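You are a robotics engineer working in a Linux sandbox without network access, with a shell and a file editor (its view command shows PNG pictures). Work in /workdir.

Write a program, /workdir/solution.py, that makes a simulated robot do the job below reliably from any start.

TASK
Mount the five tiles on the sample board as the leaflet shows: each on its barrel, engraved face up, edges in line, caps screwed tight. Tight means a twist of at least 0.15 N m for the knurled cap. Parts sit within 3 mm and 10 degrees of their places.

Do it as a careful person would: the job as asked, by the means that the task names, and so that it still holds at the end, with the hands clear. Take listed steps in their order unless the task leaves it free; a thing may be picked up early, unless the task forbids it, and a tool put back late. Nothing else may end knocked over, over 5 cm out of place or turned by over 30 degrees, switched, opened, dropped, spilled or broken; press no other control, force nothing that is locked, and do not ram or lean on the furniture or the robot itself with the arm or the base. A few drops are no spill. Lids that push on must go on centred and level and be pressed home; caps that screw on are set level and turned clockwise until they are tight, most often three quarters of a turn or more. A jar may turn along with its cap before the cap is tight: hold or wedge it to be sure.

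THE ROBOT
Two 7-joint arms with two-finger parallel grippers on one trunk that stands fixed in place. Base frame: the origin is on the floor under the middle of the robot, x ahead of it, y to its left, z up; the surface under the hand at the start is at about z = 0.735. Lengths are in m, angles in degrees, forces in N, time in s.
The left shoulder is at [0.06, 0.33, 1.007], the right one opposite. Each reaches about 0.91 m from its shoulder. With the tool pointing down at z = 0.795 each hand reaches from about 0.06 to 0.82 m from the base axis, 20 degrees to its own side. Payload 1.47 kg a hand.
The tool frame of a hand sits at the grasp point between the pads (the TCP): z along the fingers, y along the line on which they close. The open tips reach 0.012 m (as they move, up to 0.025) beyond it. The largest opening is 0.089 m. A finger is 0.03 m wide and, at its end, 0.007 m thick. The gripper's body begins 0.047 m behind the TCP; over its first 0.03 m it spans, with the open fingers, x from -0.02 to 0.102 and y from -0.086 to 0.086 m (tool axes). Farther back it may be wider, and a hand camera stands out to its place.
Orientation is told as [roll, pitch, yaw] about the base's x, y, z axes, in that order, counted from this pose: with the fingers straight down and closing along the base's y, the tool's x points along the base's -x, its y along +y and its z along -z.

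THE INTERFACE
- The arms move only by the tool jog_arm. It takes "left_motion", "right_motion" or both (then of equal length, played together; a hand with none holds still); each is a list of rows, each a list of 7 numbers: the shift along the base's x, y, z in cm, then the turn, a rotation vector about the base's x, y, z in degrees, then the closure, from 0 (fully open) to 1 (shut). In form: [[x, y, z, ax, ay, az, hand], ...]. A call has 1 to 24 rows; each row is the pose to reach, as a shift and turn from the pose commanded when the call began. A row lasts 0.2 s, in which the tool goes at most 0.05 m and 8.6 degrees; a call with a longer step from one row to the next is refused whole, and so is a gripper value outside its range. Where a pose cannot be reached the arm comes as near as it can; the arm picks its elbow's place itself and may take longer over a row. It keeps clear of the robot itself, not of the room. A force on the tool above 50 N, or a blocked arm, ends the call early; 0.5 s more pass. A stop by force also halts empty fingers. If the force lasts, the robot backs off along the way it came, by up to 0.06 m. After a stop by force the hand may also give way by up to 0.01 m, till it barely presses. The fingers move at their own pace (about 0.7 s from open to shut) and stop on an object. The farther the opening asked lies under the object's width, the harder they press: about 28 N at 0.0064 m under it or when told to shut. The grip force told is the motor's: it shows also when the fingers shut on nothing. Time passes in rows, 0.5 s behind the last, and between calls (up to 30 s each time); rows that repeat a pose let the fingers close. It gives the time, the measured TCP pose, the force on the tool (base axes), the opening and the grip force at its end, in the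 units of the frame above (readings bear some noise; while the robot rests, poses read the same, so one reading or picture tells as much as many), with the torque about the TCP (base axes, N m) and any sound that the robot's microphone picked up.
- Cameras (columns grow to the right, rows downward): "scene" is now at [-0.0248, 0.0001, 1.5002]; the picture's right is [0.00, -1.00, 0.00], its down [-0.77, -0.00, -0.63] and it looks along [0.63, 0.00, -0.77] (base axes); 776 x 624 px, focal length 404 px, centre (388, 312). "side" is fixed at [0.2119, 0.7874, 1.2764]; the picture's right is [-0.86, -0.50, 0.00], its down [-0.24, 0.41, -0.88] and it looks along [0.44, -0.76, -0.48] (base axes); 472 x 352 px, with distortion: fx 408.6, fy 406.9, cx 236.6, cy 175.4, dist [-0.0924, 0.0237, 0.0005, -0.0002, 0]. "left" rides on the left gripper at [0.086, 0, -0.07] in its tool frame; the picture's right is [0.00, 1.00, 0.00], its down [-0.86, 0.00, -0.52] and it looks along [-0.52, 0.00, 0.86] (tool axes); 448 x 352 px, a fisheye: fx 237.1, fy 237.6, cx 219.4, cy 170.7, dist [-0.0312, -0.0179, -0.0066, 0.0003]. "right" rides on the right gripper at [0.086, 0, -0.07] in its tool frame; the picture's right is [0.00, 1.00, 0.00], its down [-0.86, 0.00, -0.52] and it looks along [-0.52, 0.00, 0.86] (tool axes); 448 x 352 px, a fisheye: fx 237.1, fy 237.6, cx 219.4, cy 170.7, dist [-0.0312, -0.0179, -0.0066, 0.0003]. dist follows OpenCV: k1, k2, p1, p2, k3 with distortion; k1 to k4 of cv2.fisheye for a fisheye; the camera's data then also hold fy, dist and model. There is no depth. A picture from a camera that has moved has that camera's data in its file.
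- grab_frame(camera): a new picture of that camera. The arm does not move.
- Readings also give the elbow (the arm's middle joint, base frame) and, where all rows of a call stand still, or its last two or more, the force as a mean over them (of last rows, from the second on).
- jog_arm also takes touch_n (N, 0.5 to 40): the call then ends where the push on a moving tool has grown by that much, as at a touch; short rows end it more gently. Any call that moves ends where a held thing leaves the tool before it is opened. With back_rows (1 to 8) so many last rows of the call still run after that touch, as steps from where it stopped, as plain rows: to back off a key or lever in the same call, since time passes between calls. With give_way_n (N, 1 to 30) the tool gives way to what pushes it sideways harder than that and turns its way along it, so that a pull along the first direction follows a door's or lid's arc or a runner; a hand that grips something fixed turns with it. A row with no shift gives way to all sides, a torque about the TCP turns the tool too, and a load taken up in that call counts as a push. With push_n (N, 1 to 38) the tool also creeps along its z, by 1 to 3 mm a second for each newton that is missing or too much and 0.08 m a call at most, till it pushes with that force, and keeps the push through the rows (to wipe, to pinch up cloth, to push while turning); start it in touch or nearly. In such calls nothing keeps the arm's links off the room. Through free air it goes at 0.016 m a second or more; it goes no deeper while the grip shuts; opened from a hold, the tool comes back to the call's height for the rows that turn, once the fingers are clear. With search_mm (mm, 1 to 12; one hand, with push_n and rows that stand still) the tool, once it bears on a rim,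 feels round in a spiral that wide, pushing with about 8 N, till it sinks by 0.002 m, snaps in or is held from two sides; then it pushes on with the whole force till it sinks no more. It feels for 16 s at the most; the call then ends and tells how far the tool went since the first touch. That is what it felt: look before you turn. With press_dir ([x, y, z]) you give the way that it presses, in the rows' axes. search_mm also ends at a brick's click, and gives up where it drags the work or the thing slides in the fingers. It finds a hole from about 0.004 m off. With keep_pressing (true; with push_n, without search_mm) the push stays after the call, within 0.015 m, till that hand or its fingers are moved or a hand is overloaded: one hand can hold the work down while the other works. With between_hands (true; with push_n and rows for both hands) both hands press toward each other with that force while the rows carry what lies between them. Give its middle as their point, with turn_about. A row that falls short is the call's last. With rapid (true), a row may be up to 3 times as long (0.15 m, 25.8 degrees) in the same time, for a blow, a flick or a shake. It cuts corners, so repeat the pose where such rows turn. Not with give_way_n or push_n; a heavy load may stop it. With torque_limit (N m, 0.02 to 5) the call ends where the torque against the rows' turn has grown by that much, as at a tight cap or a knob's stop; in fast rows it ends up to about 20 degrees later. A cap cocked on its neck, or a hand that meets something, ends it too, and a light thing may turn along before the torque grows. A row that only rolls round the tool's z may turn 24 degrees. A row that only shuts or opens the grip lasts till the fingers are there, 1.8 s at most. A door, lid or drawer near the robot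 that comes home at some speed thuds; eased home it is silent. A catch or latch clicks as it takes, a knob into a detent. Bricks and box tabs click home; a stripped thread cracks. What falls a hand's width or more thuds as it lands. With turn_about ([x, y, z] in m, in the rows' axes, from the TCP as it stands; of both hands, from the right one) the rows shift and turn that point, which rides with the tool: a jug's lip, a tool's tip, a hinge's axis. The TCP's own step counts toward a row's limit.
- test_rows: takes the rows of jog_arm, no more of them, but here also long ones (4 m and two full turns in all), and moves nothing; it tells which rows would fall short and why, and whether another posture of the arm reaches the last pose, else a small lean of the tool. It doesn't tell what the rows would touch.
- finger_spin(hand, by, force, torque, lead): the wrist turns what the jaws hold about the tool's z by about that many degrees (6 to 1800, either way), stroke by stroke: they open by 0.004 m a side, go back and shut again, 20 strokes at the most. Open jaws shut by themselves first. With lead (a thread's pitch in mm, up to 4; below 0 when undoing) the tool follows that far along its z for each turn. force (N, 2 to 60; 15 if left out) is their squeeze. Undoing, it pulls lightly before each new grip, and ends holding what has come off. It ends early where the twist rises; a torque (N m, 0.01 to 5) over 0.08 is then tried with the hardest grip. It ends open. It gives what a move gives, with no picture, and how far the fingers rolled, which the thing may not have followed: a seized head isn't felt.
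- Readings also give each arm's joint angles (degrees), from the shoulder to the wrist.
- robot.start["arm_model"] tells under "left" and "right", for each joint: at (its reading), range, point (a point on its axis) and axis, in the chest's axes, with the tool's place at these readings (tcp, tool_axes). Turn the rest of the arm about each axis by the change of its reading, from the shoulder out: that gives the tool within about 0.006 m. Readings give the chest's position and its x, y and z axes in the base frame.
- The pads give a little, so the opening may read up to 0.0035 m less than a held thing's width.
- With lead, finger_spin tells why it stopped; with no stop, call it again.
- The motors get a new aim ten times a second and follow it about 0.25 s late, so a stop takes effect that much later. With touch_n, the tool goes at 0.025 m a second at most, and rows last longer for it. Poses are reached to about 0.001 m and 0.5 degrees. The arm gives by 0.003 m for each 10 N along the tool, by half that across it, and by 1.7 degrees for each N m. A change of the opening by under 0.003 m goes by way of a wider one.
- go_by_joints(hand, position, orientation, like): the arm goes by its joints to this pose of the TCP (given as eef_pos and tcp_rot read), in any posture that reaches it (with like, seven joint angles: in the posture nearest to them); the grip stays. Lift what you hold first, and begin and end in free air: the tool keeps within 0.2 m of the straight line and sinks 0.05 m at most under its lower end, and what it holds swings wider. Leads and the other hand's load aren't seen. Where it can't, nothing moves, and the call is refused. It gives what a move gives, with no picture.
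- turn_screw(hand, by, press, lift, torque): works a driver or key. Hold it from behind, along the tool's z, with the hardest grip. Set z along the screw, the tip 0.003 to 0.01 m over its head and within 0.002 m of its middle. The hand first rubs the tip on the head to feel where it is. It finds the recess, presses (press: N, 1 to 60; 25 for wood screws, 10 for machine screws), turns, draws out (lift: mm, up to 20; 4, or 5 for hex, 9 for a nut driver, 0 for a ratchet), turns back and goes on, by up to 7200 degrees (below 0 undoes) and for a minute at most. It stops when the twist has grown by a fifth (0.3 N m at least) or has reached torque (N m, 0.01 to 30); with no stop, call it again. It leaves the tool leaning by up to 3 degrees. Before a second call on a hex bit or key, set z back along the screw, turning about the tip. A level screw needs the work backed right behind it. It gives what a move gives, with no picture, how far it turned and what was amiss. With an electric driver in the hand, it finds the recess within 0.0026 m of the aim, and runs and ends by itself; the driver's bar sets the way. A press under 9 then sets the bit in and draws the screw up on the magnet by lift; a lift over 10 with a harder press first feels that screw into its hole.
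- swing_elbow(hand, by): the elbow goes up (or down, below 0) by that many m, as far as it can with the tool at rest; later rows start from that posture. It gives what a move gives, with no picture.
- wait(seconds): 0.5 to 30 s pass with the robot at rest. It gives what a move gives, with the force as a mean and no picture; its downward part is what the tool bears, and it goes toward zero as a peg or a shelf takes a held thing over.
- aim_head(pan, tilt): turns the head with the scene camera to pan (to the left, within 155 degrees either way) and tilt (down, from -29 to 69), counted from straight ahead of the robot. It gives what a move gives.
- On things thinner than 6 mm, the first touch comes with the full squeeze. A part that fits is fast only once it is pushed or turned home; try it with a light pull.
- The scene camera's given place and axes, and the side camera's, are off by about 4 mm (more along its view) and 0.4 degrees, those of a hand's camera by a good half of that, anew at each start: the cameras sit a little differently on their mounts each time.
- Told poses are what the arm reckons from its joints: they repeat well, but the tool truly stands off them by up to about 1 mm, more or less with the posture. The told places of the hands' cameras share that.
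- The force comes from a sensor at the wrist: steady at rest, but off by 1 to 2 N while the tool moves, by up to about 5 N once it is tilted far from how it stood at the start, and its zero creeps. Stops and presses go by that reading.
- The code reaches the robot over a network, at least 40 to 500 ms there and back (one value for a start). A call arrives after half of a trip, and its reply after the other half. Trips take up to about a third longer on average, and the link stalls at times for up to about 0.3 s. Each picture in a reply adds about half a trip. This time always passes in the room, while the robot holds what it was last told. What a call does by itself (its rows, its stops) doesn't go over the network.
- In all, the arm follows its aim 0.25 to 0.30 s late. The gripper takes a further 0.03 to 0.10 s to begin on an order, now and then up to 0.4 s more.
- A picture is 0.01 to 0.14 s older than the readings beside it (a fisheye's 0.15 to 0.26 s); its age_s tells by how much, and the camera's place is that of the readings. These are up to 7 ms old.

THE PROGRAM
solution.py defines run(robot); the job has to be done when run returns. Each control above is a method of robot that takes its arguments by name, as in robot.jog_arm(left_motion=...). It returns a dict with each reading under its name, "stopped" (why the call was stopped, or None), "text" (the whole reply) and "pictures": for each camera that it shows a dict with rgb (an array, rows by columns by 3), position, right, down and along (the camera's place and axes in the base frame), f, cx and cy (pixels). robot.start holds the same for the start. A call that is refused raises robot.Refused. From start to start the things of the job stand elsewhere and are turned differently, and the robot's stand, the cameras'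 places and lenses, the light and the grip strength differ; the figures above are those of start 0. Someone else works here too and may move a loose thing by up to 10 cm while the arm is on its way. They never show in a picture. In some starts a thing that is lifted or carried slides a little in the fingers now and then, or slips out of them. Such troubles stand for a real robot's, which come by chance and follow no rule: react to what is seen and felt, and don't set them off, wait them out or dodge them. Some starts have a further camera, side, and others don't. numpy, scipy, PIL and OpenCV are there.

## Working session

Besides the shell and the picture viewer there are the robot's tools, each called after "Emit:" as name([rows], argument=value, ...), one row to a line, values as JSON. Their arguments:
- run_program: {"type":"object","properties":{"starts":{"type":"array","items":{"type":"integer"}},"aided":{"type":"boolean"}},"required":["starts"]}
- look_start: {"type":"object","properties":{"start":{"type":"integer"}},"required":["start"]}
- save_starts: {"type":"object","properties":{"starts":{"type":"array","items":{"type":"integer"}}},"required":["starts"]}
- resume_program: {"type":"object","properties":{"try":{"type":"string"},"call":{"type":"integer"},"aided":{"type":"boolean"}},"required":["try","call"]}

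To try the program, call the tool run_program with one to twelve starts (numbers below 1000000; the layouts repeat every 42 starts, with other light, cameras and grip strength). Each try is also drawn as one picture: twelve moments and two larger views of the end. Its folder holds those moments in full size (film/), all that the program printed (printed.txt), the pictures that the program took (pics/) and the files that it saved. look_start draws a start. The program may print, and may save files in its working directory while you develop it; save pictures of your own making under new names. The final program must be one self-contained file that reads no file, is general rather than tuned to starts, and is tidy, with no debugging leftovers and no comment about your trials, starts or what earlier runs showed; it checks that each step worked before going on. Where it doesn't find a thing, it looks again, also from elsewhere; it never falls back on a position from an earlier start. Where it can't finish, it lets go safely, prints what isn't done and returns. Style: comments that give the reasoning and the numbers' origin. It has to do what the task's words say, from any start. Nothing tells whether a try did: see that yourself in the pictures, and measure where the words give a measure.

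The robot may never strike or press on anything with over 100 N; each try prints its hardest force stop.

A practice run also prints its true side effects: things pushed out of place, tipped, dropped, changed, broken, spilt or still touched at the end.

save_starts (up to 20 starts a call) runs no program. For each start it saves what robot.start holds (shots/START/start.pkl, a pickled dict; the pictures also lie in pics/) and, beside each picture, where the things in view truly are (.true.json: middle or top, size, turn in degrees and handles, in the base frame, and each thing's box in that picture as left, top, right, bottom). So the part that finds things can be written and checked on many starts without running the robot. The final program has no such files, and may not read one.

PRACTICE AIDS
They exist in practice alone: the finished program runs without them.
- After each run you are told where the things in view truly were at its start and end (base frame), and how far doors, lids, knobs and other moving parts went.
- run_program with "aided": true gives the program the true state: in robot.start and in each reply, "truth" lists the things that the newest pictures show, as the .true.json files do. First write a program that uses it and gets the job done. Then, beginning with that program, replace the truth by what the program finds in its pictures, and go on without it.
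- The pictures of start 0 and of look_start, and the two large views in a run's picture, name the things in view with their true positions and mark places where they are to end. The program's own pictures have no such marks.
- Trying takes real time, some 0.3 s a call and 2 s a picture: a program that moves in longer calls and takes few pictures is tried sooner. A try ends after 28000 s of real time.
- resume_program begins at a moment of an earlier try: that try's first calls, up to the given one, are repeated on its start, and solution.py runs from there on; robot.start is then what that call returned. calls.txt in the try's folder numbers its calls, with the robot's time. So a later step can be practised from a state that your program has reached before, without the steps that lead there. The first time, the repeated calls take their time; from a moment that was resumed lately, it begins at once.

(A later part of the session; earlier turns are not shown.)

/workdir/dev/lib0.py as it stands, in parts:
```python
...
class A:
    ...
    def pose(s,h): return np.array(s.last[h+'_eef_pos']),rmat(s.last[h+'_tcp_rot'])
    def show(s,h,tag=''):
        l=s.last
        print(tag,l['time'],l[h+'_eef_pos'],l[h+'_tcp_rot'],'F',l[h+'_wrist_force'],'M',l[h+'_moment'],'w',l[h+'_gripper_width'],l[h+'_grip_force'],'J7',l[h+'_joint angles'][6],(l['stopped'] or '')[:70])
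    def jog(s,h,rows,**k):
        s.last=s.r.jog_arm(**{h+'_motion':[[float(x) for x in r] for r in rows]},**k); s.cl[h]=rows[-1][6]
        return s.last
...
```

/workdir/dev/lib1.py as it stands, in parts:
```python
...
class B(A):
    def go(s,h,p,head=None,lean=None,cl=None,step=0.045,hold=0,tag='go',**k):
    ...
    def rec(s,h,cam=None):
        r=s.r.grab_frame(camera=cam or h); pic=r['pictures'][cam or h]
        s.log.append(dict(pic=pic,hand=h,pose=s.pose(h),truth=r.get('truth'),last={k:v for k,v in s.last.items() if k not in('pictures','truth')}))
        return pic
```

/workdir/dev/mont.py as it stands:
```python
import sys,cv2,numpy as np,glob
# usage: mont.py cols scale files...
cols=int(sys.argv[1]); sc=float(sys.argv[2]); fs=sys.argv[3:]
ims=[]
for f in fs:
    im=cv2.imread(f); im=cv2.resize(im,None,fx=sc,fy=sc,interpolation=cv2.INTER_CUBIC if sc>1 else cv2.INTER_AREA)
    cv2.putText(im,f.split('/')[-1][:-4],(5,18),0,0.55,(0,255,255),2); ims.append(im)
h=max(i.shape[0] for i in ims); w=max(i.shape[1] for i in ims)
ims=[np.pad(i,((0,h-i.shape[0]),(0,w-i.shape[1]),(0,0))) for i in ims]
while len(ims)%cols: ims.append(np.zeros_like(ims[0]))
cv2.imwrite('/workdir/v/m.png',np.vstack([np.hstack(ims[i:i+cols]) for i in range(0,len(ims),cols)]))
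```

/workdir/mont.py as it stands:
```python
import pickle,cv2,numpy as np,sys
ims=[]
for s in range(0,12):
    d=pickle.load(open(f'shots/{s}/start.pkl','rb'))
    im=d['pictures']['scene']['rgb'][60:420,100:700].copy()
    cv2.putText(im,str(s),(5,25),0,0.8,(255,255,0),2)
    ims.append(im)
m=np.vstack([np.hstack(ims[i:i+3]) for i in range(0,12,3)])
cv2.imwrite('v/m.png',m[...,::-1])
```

Emit:
run_program(starts=[0], aided=true)

```text
start 0: the program ran to its end; ended at 169 s after 116 calls; force stops 0; side effects: none; picture: runs/006_start0/film.png
truly, at the start (base frame, m): grey sample board middle [0.66, 0.08, 0.763], turned -90.0 degrees; short barrel middle [0.481, 0.322, 0.742], turned 103.0 degrees; white tile middle [0.698, 0.388, 0.739], turned 55.0 degrees; tall barrel middle [0.549, -0.056, 0.749], turned 36.0 degrees; red tile middle [0.79, 0.264, 0.739], turned 65.0 degrees; short barrel middle [0.867, -0.179, 0.742], turned -146.0 degrees; beige tile middle [0.619, -0.414, 0.739], turned 4.0 degrees; tall barrel middle [0.513, -0.215, 0.749], turned 22.0 degrees; teal tile middle [0.514, 0.188, 0.739], turned 82.0 degrees; short barrel middle [0.792, -0.2, 0.742], turned 135.0 degrees; black tile middle [0.712, -0.15, 0.739], turned -143.0 degrees; knurled cap middle [0.579, 0.295, 0.742], turned -139.0 degrees; knurled cap middle [0.543, 0.352, 0.742], turned -57.0 degrees; knurled cap middle [0.472, -0.29, 0.742], turned 14.0 degrees; knurled cap middle [0.511, 0.007, 0.742], turned 154.0 degrees; knurled cap middle [0.68, -0.348, 0.742], turned 178.0 degrees
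truly, at the end (base frame, m): grey sample board middle [0.659, 0.081, 0.763], turned -90.0 degrees; short barrel middle [0.649, 0.205, 0.756], turned 103.0 degrees; white tile middle [0.649, 0.206, 0.767], turned 30.0 degrees; tall barrel middle [0.549, -0.056, 0.749], turned 36.0 degrees; red tile middle [0.79, 0.264, 0.739], turned 65.0 degrees; short barrel middle [0.867, -0.179, 0.742], turned -146.0 degrees; beige tile middle [0.619, -0.414, 0.739], turned 4.0 degrees; tall barrel middle [0.513, -0.215, 0.749], turned 22.0 degrees; teal tile middle [0.514, 0.188, 0.739], turned 82.0 degrees; short barrel middle [0.792, -0.2, 0.742], turned 135.0 degrees; black tile middle [0.712, -0.15, 0.739], turned -143.0 degrees; knurled cap middle [0.603, 0.223, 0.756], turned 98.0 degrees; knurled cap middle [0.543, 0.352, 0.742], turned -57.0 degrees; knurled cap middle [0.472, -0.29, 0.742], turned 14.0 degrees; knurled cap middle [0.511, 0.007, 0.742], turned 154.0 degrees; knurled cap middle [0.68, -0.348, 0.742], turned 178.0 degrees
```

```bash
cd /workdir; grep -vE '^(go|left_|right_|chest|head|time|left joints|  )' runs/006_start0/printed.txt | cut -c1-500;  python3 dev/mont.py 4 0.9 $(ls runs/006_start0/pics/*left.png | tail -9)
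```

```text
[ 0.66004113  0.08027757 -1.57055918] [-0.00148488  0.0039386  -0.00277856 -0.00210724 -0.00145326 -0.00054847] [np.float64(0.3045112148147564), np.float64(0.24164970418640752), [112, 94, 108]]
stud [0.65101156 0.20497543]
grip 30.9 [0.4812, 0.3216, 0.761] [0.2, -0.1, -180.0] F [0.0, 0.0, 0.0] M [0.0, 0.0, 0.0] w 0.0232 28.2 J7 -9.2 
TRY 0.004 37.3 [0.655, 0.2048, 0.8043] [0.3, 0.0, -179.9] F [0.2, 0.1, 0.5] M [0.0, 0.04, 0.0] w 0.0232 27.4 J7 2.9 stopped in row 5 (left hand): the force on the tool changed by as much
TRY 0.003 41.4 [0.6538, 0.205, 0.8043] [0.3, 0.0, -179.9] F [0.3, 0.0, 0.3] M [0.0, 0.05, 0.0] w 0.0232 28.0 J7 3.0 stopped in row 5 (left hand): the force on the tool changed by as much
TRY 0.002 45.3 [0.6533, 0.2047, 0.8042] [-0.2, 0.0, 179.6] F [-0.5, -0.2, 0.3] M [0.01, 0.05, 0.0] w 0.0232 27.8 J7 3.0 stopped in row 5 (left hand): the force on the tool changed by as much
TRY 0.001 49.5 [0.6521, 0.2046, 0.8027] [-0.2, -0.1, -179.9] F [0.1, -0.1, 0.0] M [-0.01, 0.06, 0.0] w 0.0232 28.0 J7 3.5 stopped in row 5 (left hand): the force on the tool changed by as much
TRY 0 54.4 [0.6512, 0.2046, 0.7917] [0.3, 0.0, -180.0] F [0.7, -0.4, -0.2] M [-0.01, 0.06, 0.0] w 0.0232 28.0 J7 2.9 
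TRY -0.001 59.4 [0.651, 0.2047, 0.794] [0.1, -0.1, -180.0] F [1.1, -1.1, 0.1] M [0.0, 0.02, 0.0] w 0.0232 28.5 J7 3.2 stopped in row 8 (left hand): the force on the tool changed by as much
TRY -0.002 64.4 [0.6501, 0.2045, 0.7921] [-0.4, -0.1, -180.0] F [1.1, -0.4, 0.1] M [0.02, 0.02, 0.0] w 0.0232 28.1 J7 3.7 
TRY -0.003 68.9 [0.6491, 0.2046, 0.8001] [0.0, 0.2, -180.0] F [1.4, -0.2, -0.5] M [0.0, 0.02, -0.01] w 0.0232 27.6 J7 3.7 stopped in row 6 (left hand): the force on the tool changed by as much
the left tool went since the first touch: [-0.0044, -0.0029, -0.0291]
search 80.3 [0.6493, 0.2049, 0.7753] [0.0, 0.2, 179.8] F [0.1, -0.2, 0.8] M [0.01, 0.03, 0.0] w 0.0232 28.1 J7 3.2 stopped in row 3 (left hand): it sank and bears again, or is held from
down 81.4 [0.6493, 0.2049, 0.7753] [0.0, 0.2, 179.8] F [0.3, 0.0, 0.2] M [0.01, 0.04, 0.0] w 0.0232 28.1 J7 3.3 stopped in row 2 (left hand): the force on the tool changed by as much
grip 82.8 [0.6493, 0.2049, 0.7753] [0.0, 0.2, 179.8] F [0.3, -0.1, 0.1] M [0.01, 0.04, 0.0] w 0.0445 0.1 J7 3.2 
grip 89.5 [0.6979, 0.3874, 0.759] [0.0, 0.0, 174.7] F [0.4, -0.1, 0.1] M [0.01, 0.04, -0.01] w 0.054 27.6 J7 -19.4 
TRY 0.004 95.9 [0.6554, 0.2047, 0.802] [0.0, -0.4, 150.1] F [0.2, 0.1, 0.9] M [0.01, 0.04, -0.01] w 0.054 28.0 J7 -22.6 stopped in row 4 (left hand): the force on the tool changed by as much
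TRY 0.003 99.8 [0.6543, 0.2048, 0.8015] [0.0, -0.4, 150.1] F [0.1, -0.3, 0.9] M [0.03, 0.05, -0.01] w 0.054 28.1 J7 -22.5 stopped in row 5 (left hand): the force on the tool changed by as much
TRY 0.002 103.7 [0.6537, 0.2047, 0.8019] [0.0, -0.3, 149.8] F [0.0, -0.3, 0.7] M [0.04, 0.02, -0.01] w 0.054 27.3 J7 -22.8 stopped in row 4 (left hand): the force on the tool changed by as much
TRY 0.001 107.4 [0.6511, 0.205, 0.8018] [0.2, 0.4, 150.3] F [0.2, -0.1, 0.3] M [0.03, 0.04, 0.0] w 0.054 27.9 J7 -22.6 stopped in row 3 (left hand): the force on the tool changed by as much
TRY 0 111.3 [0.6517, 0.2053, 0.8019] [0.2, 0.4, 150.4] F [0.3, -0.3, 0.5] M [0.06, 0.04, 0.0] w 0.054 27.7 J7 -22.6 stopped in row 4 (left hand): the force on the tool changed by as much
TRY -0.001 115.3 [0.6495, 0.2048, 0.8003] [-0.2, 0.1, 150.3] F [0.0, -0.4, 0.3] M [0.05, 0.04, -0.01] w 0.054 27.7 J7 -22.1 stopped in row 5 (left hand): the force on the tool changed by as much
TRY -0.002 119.8 [0.6488, 0.2049, 0.7907] [0.0, -0.3, 150.3] F [0.2, -0.1, -0.1] M [0.01, 0.02, -0.01] w 0.054 27.5 J7 -22.2 
TRY -0.003 124.4 [0.6484, 0.2048, 0.7897] [0.0, -0.3, 150.3] F [0.4, -0.3, 0.2] M [0.02, 0.03, 0.0] w 0.054 28.3 J7 -22.1 
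the left tool went since the first touch: [-0.0014, -0.0024, -0.015]
search 131.8 [0.6487, 0.2052, 0.7867] [0.1, -0.1, 149.7] F [-0.7, -0.5, 1.7] M [0.03, 0.02, 0.0] w 0.054 27.9 J7 -22.7 stopped in row 3 (left hand): it sank and bears again, or is held from
down 132.9 [0.6488, 0.2051, 0.7867] [0.1, -0.1, 149.7] F [-0.2, -0.2, 0.8] M [0.01, 0.01, 0.0] w 0.054 27.5 J7 -22.7 stopped in row 2 (left hand): the force on the tool changed by as much
grip 134.0 [0.6487, 0.2052, 0.7866] [0.1, -0.1, 149.7] F [0.3, -0.1, 0.1] M [0.01, 0.04, 0.0] w 0.0668 0.0 J7 -22.7 
grip 141.8 [0.5789, 0.2947, 0.7627] [-0.4, 0.0, 180.0] F [0.3, -0.2, 0.2] M [0.04, 0.05, 0.0] w 0.0213 28.2 J7 -3.1 
CAP 147.6 [0.6512, 0.2054, 0.8052] [0.1, -0.2, -180.0] F [0.1, -0.2, 0.7] M [0.01, 0.01, 0.0] w 0.0213 27.9 J7 5.5 stopped in row 4 (left hand): the force on the tool changed by as much
fingers rolled: 200.0
strokes: 2
stopped: the grip shut on nothing
spin 167.7 [0.6506, 0.2045, 0.8025] [-0.2, -0.2, 159.9] F [-0.1, -0.1, 0.3] M [0.01, -0.02, 0.0] w 0.0 23.0 J7 -10.6 the grip shut on nothing
```

View /workdir/v/m.png

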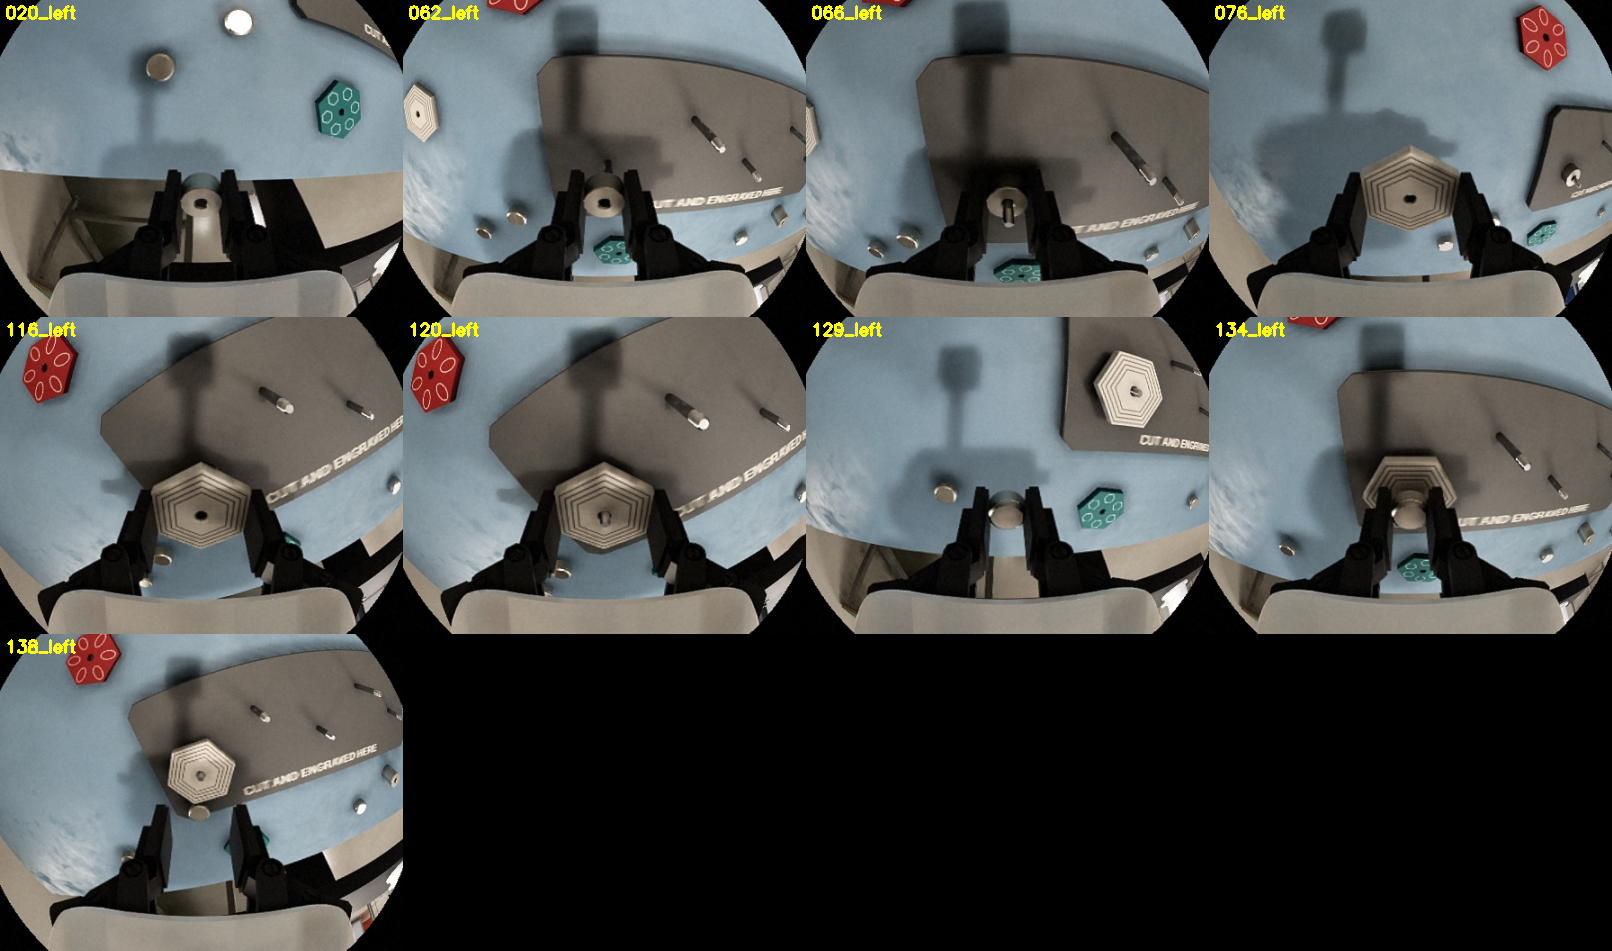

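```bash
cd /workdir; tail -14 runs/006_start0/calls.txt; cat > dev/e4.py <<'E'
def run(robot):
    a=B(robot); h='left'; a.cl[h]=1
    S=np.array([0.6488,0.2052])
    a.go(h,[*S,0.83],0,0)
    for dx in (0.003,0.002,0.001,0,-0.001,-0.002):
        q=S+[dx,0]
        a.go(h,[*q,0.812],0,0); a.go(h,[*q,0.810],0,0);a.go(h,[*q,0.809],0,0)
        a.go(h,[*q,0.797],0,0,step=0.001,touch_n=3,tag='TRY %g'%dx)
        a.go(h,[*a.pose(h)[0][:2],0.812],0,0)
    q=S
    a.go(h,[*q,0.809],0,0);a.go(h,[*q,0.808],0,0)
    a.jog(h,[[0,0,0,0,0,0,1]]*3,push_n=5,search_mm=4); print(a.last['text'][:900]); a.show(h,'search')
    a.rec(h)
    for i in range(8):
        a.jog(h,[[0,0,0,0,0,-5*k,1] for k in range(1,5)],push_n=4,torque_limit=0.2); a.show(h,'turn')
        if a.last['stopped']: break
    a.last=robot.finger_spin(hand=h,by=1080,force=20,torque=0.25,lead=1); print(a.last['text'][:1500]); a.show(h,'spin')
    a.cl[h]=0.6
    a.go(h,[*a.pose(h)[0][:2],0.86],hold=1); a.rec(h)
    pickle.dump(a.log,open('log.pkl','wb'))
    print(' '*4000)
E
cat dev/lib0.py dev/lib1.py dev/vis0.py dev/e4.py > solution.py
```

```text
103 137.4 s jog_arm
104 138.6 s jog_arm
105 140.6 s jog_arm
106 141.8 s jog_arm
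107 143.0 s jog_arm
108 143.1 s grab_frame
109 144.3 s jog_arm
110 145.3 s jog_arm
111 146.1 s jog_arm
112 147.6 s jog_arm
113 147.6 s grab_frame
114 167.7 s finger_spin
115 168.9 s jog_arm
116 169.0 s grab_frame
```

Emit:
resume_program(try="runs/006_start0", call=109, aided=true)

```text
start 0: the program ran to its end; ended at 272 s after 46 calls; force stops 0; side effects: none; picture: runs/007_start0/film.png
truly, at the start (base frame, m): grey sample board middle [0.66, 0.08, 0.763], turned -90.0 degrees; short barrel middle [0.481, 0.322, 0.742], turned 103.0 degrees; white tile middle [0.698, 0.388, 0.739], turned 55.0 degrees; tall barrel middle [0.549, -0.056, 0.749], turned 36.0 degrees; red tile middle [0.79, 0.264, 0.739], turned 65.0 degrees; short barrel middle [0.867, -0.179, 0.742], turned -146.0 degrees; beige tile middle [0.619, -0.414, 0.739], turned 4.0 degrees; tall barrel middle [0.513, -0.215, 0.749], turned 22.0 degrees; teal tile middle [0.514, 0.188, 0.739], turned 82.0 degrees; short barrel middle [0.792, -0.2, 0.742], turned 135.0 degrees; black tile middle [0.712, -0.15, 0.739], turned -143.0 degrees; knurled cap middle [0.579, 0.295, 0.742], turned -139.0 degrees; knurled cap middle [0.543, 0.352, 0.742], turned -57.0 degrees; knurled cap middle [0.472, -0.29, 0.742], turned 14.0 degrees; knurled cap middle [0.511, 0.007, 0.742], turned 154.0 degrees; knurled cap middle [0.68, -0.348, 0.742], turned 178.0 degrees
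truly, at the end (base frame, m): grey sample board middle [0.657, 0.082, 0.763], turned -89.0 degrees; short barrel middle [0.645, 0.206, 0.756], turned 104.0 degrees; white tile middle [0.645, 0.205, 0.767], turned 29.0 degrees; tall barrel middle [0.549, -0.056, 0.749], turned 36.0 degrees; red tile middle [0.79, 0.264, 0.739], turned 65.0 degrees; short barrel middle [0.867, -0.179, 0.742], turned -146.0 degrees; beige tile middle [0.619, -0.414, 0.739], turned 4.0 degrees; tall barrel middle [0.513, -0.215, 0.749], turned 22.0 degrees; teal tile middle [0.514, 0.188, 0.739], turned 82.0 degrees; short barrel middle [0.792, -0.2, 0.742], turned 135.0 degrees; black tile middle [0.712, -0.15, 0.739], turned -143.0 degrees; knurled cap middle [0.645, 0.205, 0.778], turned 65.0 degrees; knurled cap middle [0.543, 0.352, 0.742], turned -57.0 degrees; knurled cap middle [0.472, -0.29, 0.742], turned 14.0 degrees; knurled cap middle [0.511, 0.007, 0.742], turned 154.0 degrees; knurled cap middle [0.68, -0.348, 0.742], turned 178.0 degrees
```

```bash
cd /workdir; d=$(ls -d runs/* | tail -1); grep -vE '^(go|left_|right_|chest|head|time|left joints|  )' $d/printed.txt | cut -c1-400
```

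```text
TRY 0.003 149.7 [0.6527, 0.2046, 0.8056] [0.1, 0.2, -180.0] F [0.4, -0.2, 0.6] M [0.04, 0.03, -0.01] w 0.0213 28.3 J7 5.7 stopped in row 7 (left hand): the force on the tool changed by as much
TRY 0.002 155.1 [0.6512, 0.2049, 0.8054] [0.2, -0.3, 180.0] F [0.1, 0.0, 0.6] M [0.0, -0.01, 0.0] w 0.0213 27.7 J7 5.6 stopped in row 8 (left hand): the force on the tool changed by as much
TRY 0.001 160.5 [0.6501, 0.2058, 0.8052] [-0.3, 0.2, 180.0] F [-0.1, -0.1, 0.8] M [0.0, 0.02, 0.0] w 0.0213 27.9 J7 6.0 stopped in row 7 (left hand): the force on the tool changed by as much
TRY 0 166.2 [0.6485, 0.2058, 0.8043] [0.2, 0.2, -180.0] F [-0.1, -0.5, 0.5] M [0.02, -0.01, 0.0] w 0.0213 28.1 J7 5.7 stopped in row 9 (left hand): the force on the tool changed by as much
TRY -0.001 171.8 [0.6471, 0.2048, 0.8021] [0.1, 0.1, 180.0] F [-2.5, 0.5, 1.0] M [0.03, 0.05, -0.02] w 0.0213 28.2 J7 5.8 stopped in row 9 (left hand): the force on the tool changed by as much
TRY -0.002 177.5 [0.6463, 0.2051, 0.8025] [-0.1, 0.2, 179.9] F [0.0, -0.2, 0.2] M [0.02, -0.03, -0.02] w 0.0213 27.9 J7 6.0 stopped in row 8 (left hand): the force on the tool changed by as much
the left tool went since the first touch: [-0.0048, 0.0004, -0.0039]
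search 191.1 [0.6446, 0.205, 0.8017] [0.0, 0.3, 179.5] F [-1.5, -0.6, 1.1] M [0.01, 0.0, 0.01] w 0.0213 27.5 J7 5.8 stopped in row 3 (left hand): it sank and bears again, or is held from
turn 192.6 [0.6447, 0.2052, 0.8016] [0.1, 0.1, 159.4] F [-4.2, 0.2, 2.7] M [0.03, 0.08, -0.01] w 0.0213 28.1 J7 -12.5 
turn 194.0 [0.6449, 0.2053, 0.8015] [0.2, 0.1, 139.7] F [-4.0, 0.1, 2.6] M [0.01, 0.05, 0.01] w 0.0213 27.5 J7 -30.4 
turn 195.4 [0.645, 0.2054, 0.8014] [0.2, 0.2, 119.5] F [-4.9, 0.1, 4.3] M [0.03, 0.1, 0.01] w 0.0213 28.3 J7 -48.7 
turn 196.8 [0.6451, 0.2057, 0.8015] [0.3, 0.2, 99.8] F [-3.5, -0.4, 2.9] M [0.0, 0.04, 0.01] w 0.0213 27.8 J7 -66.5 
turn 198.3 [0.645, 0.2056, 0.8014] [0.0, 0.2, 79.7] F [-2.9, -0.4, 4.0] M [0.04, 0.08, -0.01] w 0.0213 27.7 J7 -84.5 
turn 199.7 [0.6452, 0.2056, 0.8013] [0.0, 0.2, 59.3] F [-2.2, 0.0, 3.9] M [0.01, 0.05, 0.01] w 0.0213 27.9 J7 -102.9 
turn 201.1 [0.6452, 0.2055, 0.8011] [-0.1, 0.2, 39.6] F [-2.4, 0.0, 3.7] M [0.03, 0.04, 0.0] w 0.0213 27.3 J7 -120.7 
turn 202.5 [0.6453, 0.2054, 0.801] [-0.1, 0.1, 19.4] F [-2.8, -0.1, 3.9] M [0.05, 0.02, 0.01] w 0.0213 27.6 J7 -138.8 
fingers rolled: 1080.0
strokes: 7
spin 270.3 [0.6458, 0.2052, 0.7977] [0.6, -0.4, 19.5] F [0.0, -0.2, 0.3] M [0.02, -0.02, -0.01] w 0.0325 0.1 J7 -133.4 
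```

```bash
cd /workdir; cat > dev/e5.py <<'E'
def run(robot):
    a=B(robot); h='left'; a.cl[h]=1
    S=np.array([0.6488-0.0012,0.2052])
    a.go(h,[*S,0.83],0,0)
    for hd in (150,):
        a.jog(h,[[0,0,0,0,0,22*k,1] for k in range(1,7)]); a.show(h,'rot')
    # cap lies about 1.2 mm toward tool +x
    S=np.array([0.6488,0.2052])-0.0012*np.array([np.cos(np.radians(132)),np.sin(np.radians(132))])
    a.go(h,[*S,0.815]);a.go(h,[*S,0.810])
    a.go(h,[*S,0.797],step=0.002,touch_n=3,tag='set')
    a.jog(h,[[0,0,0,0,0,0,1]]*3,push_n=4); a.show(h,'push')
    tot=0
    for st in range(3):
        n=12
        a.jog(h,[[0,0,0,0,0,-24*k,1] for k in range(1,n+1)],push_n=4,torque_limit=0.08); a.show(h,'turn')
        if a.last['stopped']: break
        a.jog(h,[[0,0,0,0,0,0,0.62]]); a.show(h,'open')
        try:
            a.jog(h,[[0,0,0,0,0,72*k,0.62] for k in range(1,5)],rapid=True); a.show(h,'back fast')
        except robot.Refused as e:
            print(e)
            a.jog(h,[[0,0,0,0,0,24*k,0.62] for k in range(1,n+1)]); a.show(h,'back')
        a.jog(h,[[0,0,0,0,0,0,1]]); a.show(h,'shut')
    for st in range(3):
        a.jog(h,[[0,0,0,0,0,-12*k,1] for k in range(1,25)],torque_limit=0.04); a.show(h,'slow turn')
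        if a.last['stopped']: break
        a.jog(h,[[0,0,0,0,0,0,0.62]]); a.show(h,'open')
        a.jog(h,[[0,0,0,0,0,24*k,0.62] for k in range(1,n+1)]); a.show(h,'back')
        a.jog(h,[[0,0,0,0,0,0,1]]); a.show(h,'shut')
    for i in range(14):
        a.jog(h,[[0,0,0,0,0,-5,1]]+[[0,0,0,0,0,-5,1]]*2); a.show(h,'step')
        print('   ',[(t['name'][:5],t['centre'],t['yaw']) for t in a.last['truth'] if np.linalg.norm(np.array(t['centre'][:2])-S)<0.01 or 'board' in t['name']])
        if abs(a.last[h+'_moment'][2])>0.45: break
    a.jog(h,[[0,0,0,0,0,0,0.62]]); a.show(h,'open')
    a.go(h,[*a.pose(h)[0][:2],0.86],hold=1); a.rec(h)
    # following error
    c=a.pose(h)[0].copy()
    for d in ([0,0,-1],[0,0,-1],[0,0,-.5],[.05,0,-.2],[.05,0,-.2],[0,.05,-.2],[-.1,0,0],[0,-.1,0],[0,0,0],[0,0,2],[0,0,-1],[0,0,-1],[3,0,0],[0,0,-.5],[-3,0,0],[0,0,-.5],[0,3,1],[0,0,-.5]):
        a.jog(h,[[*d,0,0,0,0.62]]); c+=np.array(d)/100
        print('F',d,((a.pose(h)[0]-c)*1000).round(1),a.last[h+'_tcp_rot'])
    pickle.dump(a.log,open('log.pkl','wb'))
    print(' '*4000)
E
cat dev/lib0.py dev/lib1.py dev/vis0.py dev/e5.py > solution.py
```

```text
(no output)
```

Emit:
resume_program(try="runs/006_start0", call=109, aided=true)

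```text
start 0: the program ran to its end; ended at 209 s after 53 calls; force stops 0; side effects: none; picture: runs/008_start0/film.png
truly, at the start (base frame, m): grey sample board middle [0.66, 0.08, 0.763], turned -90.0 degrees; short barrel middle [0.481, 0.322, 0.742], turned 103.0 degrees; white tile middle [0.698, 0.388, 0.739], turned 55.0 degrees; tall barrel middle [0.549, -0.056, 0.749], turned 36.0 degrees; red tile middle [0.79, 0.264, 0.739], turned 65.0 degrees; short barrel middle [0.867, -0.179, 0.742], turned -146.0 degrees; beige tile middle [0.619, -0.414, 0.739], turned 4.0 degrees; tall barrel middle [0.513, -0.215, 0.749], turned 22.0 degrees; teal tile middle [0.514, 0.188, 0.739], turned 82.0 degrees; short barrel middle [0.792, -0.2, 0.742], turned 135.0 degrees; black tile middle [0.712, -0.15, 0.739], turned -143.0 degrees; knurled cap middle [0.579, 0.295, 0.742], turned -139.0 degrees; knurled cap middle [0.543, 0.352, 0.742], turned -57.0 degrees; knurled cap middle [0.472, -0.29, 0.742], turned 14.0 degrees; knurled cap middle [0.511, 0.007, 0.742], turned 154.0 degrees; knurled cap middle [0.68, -0.348, 0.742], turned 178.0 degrees
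truly, at the end (base frame, m): grey sample board middle [0.659, 0.081, 0.763], turned -89.0 degrees; white tile middle [0.648, 0.206, 0.767], turned -62.0 degrees; tall barrel middle [0.549, -0.056, 0.749], turned 36.0 degrees; red tile middle [0.79, 0.264, 0.739], turned 65.0 degrees; short barrel middle [0.867, -0.179, 0.742], turned -146.0 degrees; beige tile middle [0.619, -0.414, 0.739], turned 4.0 degrees; tall barrel middle [0.513, -0.215, 0.749], turned 22.0 degrees; teal tile middle [0.514, 0.188, 0.739], turned 82.0 degrees; short barrel middle [0.792, -0.2, 0.742], turned 135.0 degrees; black tile middle [0.712, -0.15, 0.739], turned -143.0 degrees; knurled cap middle [0.648, 0.205, 0.78], turned -6.0 degrees; knurled cap middle [0.543, 0.352, 0.742], turned -57.0 degrees; knurled cap middle [0.472, -0.29, 0.742], turned 14.0 degrees; knurled cap middle [0.511, 0.007, 0.742], turned 154.0 degrees; knurled cap middle [0.68, -0.348, 0.742], turned 178.0 degrees; leaflet middle [0.98, 0.124, 0.868], turned -99.0 degrees
```

```bash
cd /workdir; d=$(ls -d runs/* | tail -1); grep -vE '^(left_|right_|chest|head|time|left joints|      )' $d/printed.txt | cut -c1-220
```

```text
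go 145.3 [0.6479, 0.2055, 0.8298] [0.1, -0.1, 180.0] F [0.3, -0.1, 0.4] M [0.02, 0.04, -0.01] w 0.0213 27.9 J7 6.7 
rot 147.3 [0.6473, 0.2054, 0.8304] [0.1, 0.0, -47.9] F [0.1, -0.2, 0.2] M [0.04, 0.02, 0.0] w 0.0213 27.7 J7 127.8 
go 148.1 [0.6505, 0.2038, 0.8151] [0.1, -0.1, -48.0] F [0.3, -0.1, 0.5] M [0.03, 0.03, 0.01] w 0.0213 27.6 J7 127.3 
go 148.9 [0.6489, 0.2055, 0.8099] [0.1, 0.0, -48.0] F [0.1, -0.2, 0.2] M [0.02, 0.02, -0.01] w 0.0213 28.0 J7 127.0 
set 150.7 [0.6492, 0.2039, 0.8024] [0.1, 0.0, -48.1] F [0.0, -0.1, 0.3] M [0.0, -0.01, -0.02] w 0.0213 27.7 J7 126.9 stopped in row 6 (left hand): the force on the tool changed by as much
push 151.9 [0.6492, 0.2039, 0.8024] [0.1, 0.0, -48.0] F [-3.2, 0.1, 5.9] M [0.07, 0.07, -0.02] w 0.0213 27.6 J7 126.9 
turn 155.9 [0.6494, 0.2047, 0.8013] [0.1, -0.1, 24.5] F [-0.6, 1.2, 2.2] M [0.04, 0.02, 0.0] w 0.0213 28.0 J7 -132.7 
open 156.9 [0.6495, 0.204, 0.8] [0.1, 0.0, 24.0] F [-0.2, -0.1, 0.1] M [0.01, -0.04, -0.01] w 0.0335 0.1 J7 -133.1 
row 1 steps farther than a row can; nothing moved
back 160.2 [0.6491, 0.2032, 0.7996] [0.0, -0.1, -47.6] F [0.1, 0.0, 0.2] M [-0.01, 0.01, -0.01] w 0.0335 0.1 J7 128.6 
shut 161.4 [0.6491, 0.2037, 0.7995] [0.1, 0.0, -47.6] F [0.2, 0.2, 0.2] M [0.02, -0.01, -0.01] w 0.022 27.7 J7 128.5 
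turn 165.3 [0.6492, 0.2049, 0.7987] [0.0, -0.3, 24.0] F [-2.8, 1.1, 3.2] M [-0.05, 0.05, 0.01] w 0.022 27.7 J7 -131.8 
open 166.4 [0.6495, 0.204, 0.7967] [0.0, -0.3, 24.0] F [-0.2, -0.3, 0.3] M [0.04, -0.03, 0.0] w 0.034 0.0 J7 -131.7 
row 1 steps farther than a row can; nothing moved
back 169.4 [0.6499, 0.2042, 0.7966] [-0.2, -0.3, -47.8] F [-0.2, 0.0, -0.3] M [0.01, -0.03, -0.01] w 0.034 0.0 J7 128.5 
shut 170.7 [0.6497, 0.204, 0.7967] [-0.2, -0.3, -48.0] F [0.0, -0.2, 0.2] M [-0.04, 0.05, -0.02] w 0.0215 28.2 J7 128.4 
turn 172.7 [0.6481, 0.2035, 0.7962] [-0.1, -0.1, -118.1] F [-1.2, -0.2, 0.9] M [-0.01, -0.01, -0.03] w 0.0213 27.8 J7 65.5 stopped in row 4 (left hand): the torque grew by the amount asked; the
slow turn 175.0 [0.6476, 0.2038, 0.7964] [-0.2, -0.2, -129.1] F [0.2, -0.3, 0.2] M [-0.05, 0.0, 0.01] w 0.0213 27.8 J7 91.2 stopped in row 3 (left hand): the torque grew by the amount asked; the
step 176.3 [0.6476, 0.2039, 0.7964] [-0.3, -0.1, -134.0] F [-0.6, 0.1, 0.3] M [0.04, -0.01, -0.02] w 0.0213 27.9 J7 86.4 
    [('grey ', [0.659, 0.081, 0.763], -89.0), ('white', [0.648, 0.205, 0.767], 0.0), ('knurl', [0.648, 0.205, 0.78], 59.0)]
step 177.5 [0.6477, 0.2042, 0.7962] [-0.3, -0.1, -138.9] F [-0.7, 0.2, 0.5] M [0.01, -0.04, -0.02] w 0.0213 28.2 J7 81.7 
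    [('grey ', [0.659, 0.081, 0.763], -89.0), ('white', [0.648, 0.205, 0.767], -4.0), ('knurl', [0.648, 0.205, 0.78], 54.0)]
step 178.7 [0.6476, 0.2042, 0.7962] [-0.3, -0.1, -144.0] F [-0.5, 0.0, 0.4] M [0.07, 0.02, 0.01] w 0.0213 28.2 J7 77.3 
    [('grey ', [0.659, 0.081, 0.763], -89.0), ('white', [0.648, 0.205, 0.767], -8.0), ('knurl', [0.648, 0.205, 0.78], 49.0)]
step 179.9 [0.6476, 0.2043, 0.7962] [-0.3, -0.1, -148.9] F [-0.3, -0.2, 0.5] M [0.08, 0.0, -0.01] w 0.0213 28.3 J7 72.6 
    [('grey ', [0.659, 0.081, 0.763], -89.0), ('white', [0.648, 0.205, 0.767], -12.0), ('knurl', [0.648, 0.205, 0.78], 44.0)]
step 181.1 [0.6475, 0.2044, 0.7962] [-0.3, -0.1, -154.0] F [-0.5, 0.0, 0.4] M [0.04, -0.02, -0.02] w 0.0213 27.8 J7 67.7 
    [('grey ', [0.659, 0.081, 0.763], -89.0), ('white', [0.648, 0.205, 0.767], -17.0), ('knurl', [0.648, 0.205, 0.78], 39.0)]
step 182.3 [0.6474, 0.2045, 0.7962] [-0.3, -0.1, -159.1] F [0.0, 0.1, 0.4] M [0.01, 0.0, -0.01] w 0.0213 28.0 J7 62.8 
    [('grey ', [0.659, 0.081, 0.763], -89.0), ('white', [0.648, 0.205, 0.767], -22.0), ('knurl', [0.648, 0.205, 0.78], 34.0)]
step 183.6 [0.6474, 0.2046, 0.7962] [-0.4, -0.1, -163.9] F [-0.9, 2.8, 0.9] M [-0.03, -0.06, 0.0] w 0.0213 27.2 J7 58.2 
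    [('grey ', [0.659, 0.081, 0.763], -89.0), ('white', [0.648, 0.205, 0.767], -27.0), ('knurl', [0.648, 0.205, 0.78], 29.0)]
step 184.8 [0.6474, 0.2046, 0.7962] [-0.4, -0.1, -168.7] F [-2.0, 2.7, 0.8] M [0.05, -0.01, 0.02] w 0.0213 28.1 J7 54.0 
    [('grey ', [0.659, 0.081, 0.763], -89.0), ('white', [0.648, 0.206, 0.767], -31.0), ('knurl', [0.648, 0.205, 0.78], 24.0)]
step 186.0 [0.6473, 0.2048, 0.7966] [-0.3, -0.1, -173.8] F [-1.4, 2.6, 0.6] M [0.01, -0.05, 0.02] w 0.0213 27.7 J7 49.1 
    [('grey ', [0.659, 0.081, 0.763], -89.0), ('white', [0.648, 0.206, 0.767], -37.0), ('knurl', [0.648, 0.205, 0.78], 19.0)]
step 187.2 [0.6473, 0.2049, 0.7966] [-0.3, -0.1, -178.9] F [-1.2, 2.7, 0.5] M [0.01, -0.06, 0.02] w 0.0213 27.7 J7 44.1 
    [('grey ', [0.659, 0.081, 0.763], -89.0), ('white', [0.648, 0.206, 0.767], -42.0), ('knurl', [0.648, 0.205, 0.78], 14.0)]
step 188.4 [0.6473, 0.205, 0.7966] [-0.3, -0.1, 176.0] F [-0.4, 2.5, 0.5] M [0.01, 0.01, 0.04] w 0.0213 28.1 J7 39.2 
    [('grey ', [0.659, 0.081, 0.763], -89.0), ('white', [0.648, 0.206, 0.767], -47.0), ('knurl', [0.648, 0.205, 0.78], 9.0)]
step 189.6 [0.6473, 0.2051, 0.7966] [-0.3, -0.1, 171.0] F [-0.9, 2.9, 1.1] M [-0.05, -0.05, 0.03] w 0.0213 27.4 J7 34.3 
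    [('grey ', [0.659, 0.081, 0.763], -89.0), ('white', [0.648, 0.206, 0.767], -52.0), ('knurl', [0.648, 0.205, 0.78], 4.0)]
step 190.9 [0.6473, 0.2052, 0.7966] [-0.3, -0.1, 166.1] F [-1.2, 3.0, 0.5] M [0.01, -0.01, 0.03] w 0.0213 27.7 J7 29.9 
    [('grey ', [0.659, 0.081, 0.763], -89.0), ('white', [0.648, 0.206, 0.767], -57.0), ('knurl', [0.648, 0.205, 0.78], -1.0)]
step 192.1 [0.6474, 0.2053, 0.7966] [-0.3, -0.1, 161.1] F [-1.2, 2.6, 0.6] M [0.05, -0.01, 0.03] w 0.0213 27.4 J7 25.0 
    [('grey ', [0.659, 0.081, 0.763], -89.0), ('white', [0.648, 0.206, 0.767], -62.0), ('knurl', [0.648, 0.205, 0.78], -6.0)]
open 193.1 [0.6473, 0.2035, 0.7963] [-0.3, -0.1, 161.1] F [-0.1, -0.1, 0.3] M [0.01, -0.03, -0.01] w 0.0345 0.0 J7 25.1 
go 194.4 [0.6472, 0.2033, 0.8603] [-0.3, -0.1, 161.0] F [-0.1, 0.0, 0.3] M [0.01, -0.03, -0.01] w 0.0345 0.0 J7 23.3 
F [0, 0, -1] [ 0.   0.4 -0.3] [-0.3, -0.1, 161.0]
F [0, 0, -1] [0.3 0.3 0.2] [-0.3, -0.1, 161.0]
F [0, 0, -0.5] [ 0.1  0.3 -0.3] [-0.2, -0.1, 161.0]
F [0.05, 0, -0.2] [ 0.8  0.4 -0.2] [-0.3, -0.1, 161.1]
F [0.05, 0, -0.2] [ 0.1  0.3 -0.3] [-0.3, -0.1, 161.0]
F [0, 0.05, -0.2] [ 0.   1.  -0.4] [-0.3, -0.1, 161.1]
F [-0.1, 0, 0] [ 0.2  0.7 -0.5] [-0.3, -0.2, 161.1]
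F [0, -0.1, 0] [0.  0.8 0. ] [-0.3, -0.1, 161.1]
F [0, 0, 0] [ 0.   0.8 -0.1] [-0.3, -0.1, 161.1]
F [0, 0, 2] [ 0.2  1.2 -0.3] [-0.3, -0.1, 161.1]
F [0, 0, -1] [-0.1  0.5 -0.1] [-0.3, -0.1, 161.1]
F [0, 0, -1] [0.5 0.1 0.2] [-0.3, -0.1, 161.0]
F [3, 0, 0] [ 0.1  0.5 -0.8] [-0.2, -0.3, 161.1]
F [0, 0, -0.5] [ 0.2  0.6 -0.2] [-0.3, -0.1, 161.0]
F [-3, 0, 0] [ 0.1  0.6 -0.6] [-0.4, 0.0, 161.1]
F [0, 0, -0.5] [ 0.1 -0.2  0. ] [-0.2, -0.1, 161.0]
F [0, 3, 1] [-0.3 -1.2 -0.1] [-0.2, -0.1, 160.9]
F [0, 0, -0.5] [0.3 0.2 0.3] [-0.1, -0.1, 161.0]
```

```bash
cd /workdir; cat > dev/e5.py <<'E'
def run(robot):
    a=B(robot); h='left'; a.cl[h]=1
    S=np.array([0.6488-0.0012,0.2052])
    def tt(): print('   ',[(t['name'][:5],t['centre'],t['yaw']) for t in a.last['truth'] if np.linalg.norm(np.array(t['centre'][:2])-S)<0.01 or 'board' in t['name']])
    a.go(h,[*S,0.83],0,0)
    a.jog(h,[[0,0,0,0,0,22*k,1] for k in range(1,7)]); a.show(h,'rot')
    S=np.array([0.6492,0.2041])
    a.go(h,[*S,0.810],hold=1)
    a.go(h,[*S,0.797],step=0.002,touch_n=3,tag='set'); tt()
    n=12
    for st in range(4):
        a.jog(h,[[0,0,-0.03-0.1*24*k/360,0,0,-24*k,1] for k in range(1,n+1)],torque_limit=0.06); a.show(h,'turn'); tt()
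        if a.last['stopped']: break
        a.jog(h,[[0,0,0,0,0,0,0.62]])
        dz=(0.800-a.pose(h)[0][2])*100
        a.jog(h,[[0,0,dz*k/n,0,0,24*k,0.62] for k in range(1,n+1)]+[[0,0,dz,0,0,24*n,1]]); a.show(h,'back+shut')
    if not a.last['stopped']:
        a.jog(h,[[0,0,-0.03-0.1*12*k/360,0,0,-12*k,1] for k in range(1,25)],torque_limit=0.06); a.show(h,'slow turn'); tt()
    for i in range(14):
        a.jog(h,[[0,0,0,0,0,-4,1]]); a.show(h,'step'); tt()
        if abs(a.last[h+'_moment'][2])>0.45: break
    a.jog(h,[[0,0,0,0,0,0,0.62]]); a.show(h,'open')
    a.go(h,[*a.pose(h)[0][:2],0.86],hold=1); a.rec(h)
    print(' '*4000)
E
cat dev/lib0.py dev/lib1.py dev/vis0.py dev/e5.py > solution.py
```

```text
(no output)
```

Emit:
resume_program(try="runs/006_start0", call=109, aided=true)

```text
start 0: the program ran to its end; ended at 204 s after 34 calls; force stops 0; side effects: none; picture: runs/009_start0/film.png
truly, at the start (base frame, m): grey sample board middle [0.66, 0.08, 0.763], turned -90.0 degrees; short barrel middle [0.481, 0.322, 0.742], turned 103.0 degrees; white tile middle [0.698, 0.388, 0.739], turned 55.0 degrees; tall barrel middle [0.549, -0.056, 0.749], turned 36.0 degrees; red tile middle [0.79, 0.264, 0.739], turned 65.0 degrees; short barrel middle [0.867, -0.179, 0.742], turned -146.0 degrees; beige tile middle [0.619, -0.414, 0.739], turned 4.0 degrees; tall barrel middle [0.513, -0.215, 0.749], turned 22.0 degrees; teal tile middle [0.514, 0.188, 0.739], turned 82.0 degrees; short barrel middle [0.792, -0.2, 0.742], turned 135.0 degrees; black tile middle [0.712, -0.15, 0.739], turned -143.0 degrees; knurled cap middle [0.579, 0.295, 0.742], turned -139.0 degrees; knurled cap middle [0.543, 0.352, 0.742], turned -57.0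 degrees; knurled cap middle [0.472, -0.29, 0.742], turned 14.0 degrees; knurled cap middle [0.511, 0.007, 0.742], turned 154.0 degrees; knurled cap middle [0.68, -0.348, 0.742], turned 178.0 degrees
truly, at the end (base frame, m): grey sample board middle [0.659, 0.081, 0.763], turned -89.0 degrees; white tile middle [0.649, 0.205, 0.767], turned 30.0 degrees; tall barrel middle [0.549, -0.056, 0.749], turned 36.0 degrees; red tile middle [0.79, 0.264, 0.739], turned 65.0 degrees; short barrel middle [0.867, -0.179, 0.742], turned -146.0 degrees; beige tile middle [0.619, -0.414, 0.739], turned 4.0 degrees; tall barrel middle [0.513, -0.215, 0.749], turned 22.0 degrees; teal tile middle [0.514, 0.188, 0.739], turned 82.0 degrees; short barrel middle [0.792, -0.2, 0.742], turned 135.0 degrees; black tile middle [0.712, -0.15, 0.739], turned -143.0 degrees; knurled cap middle [0.648, 0.205, 0.778], turned -25.0 degrees; knurled cap middle [0.543, 0.352, 0.742], turned -57.0 degrees; knurled cap middle [0.472, -0.29, 0.742], turned 14.0 degrees; knurled cap middle [0.511, 0.007, 0.742], turned 154.0 degrees; knurled cap middle [0.68, -0.348, 0.742], turned 178.0 degrees; leaflet middle [0.98, 0.124, 0.868], turned -99.0 degrees
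```

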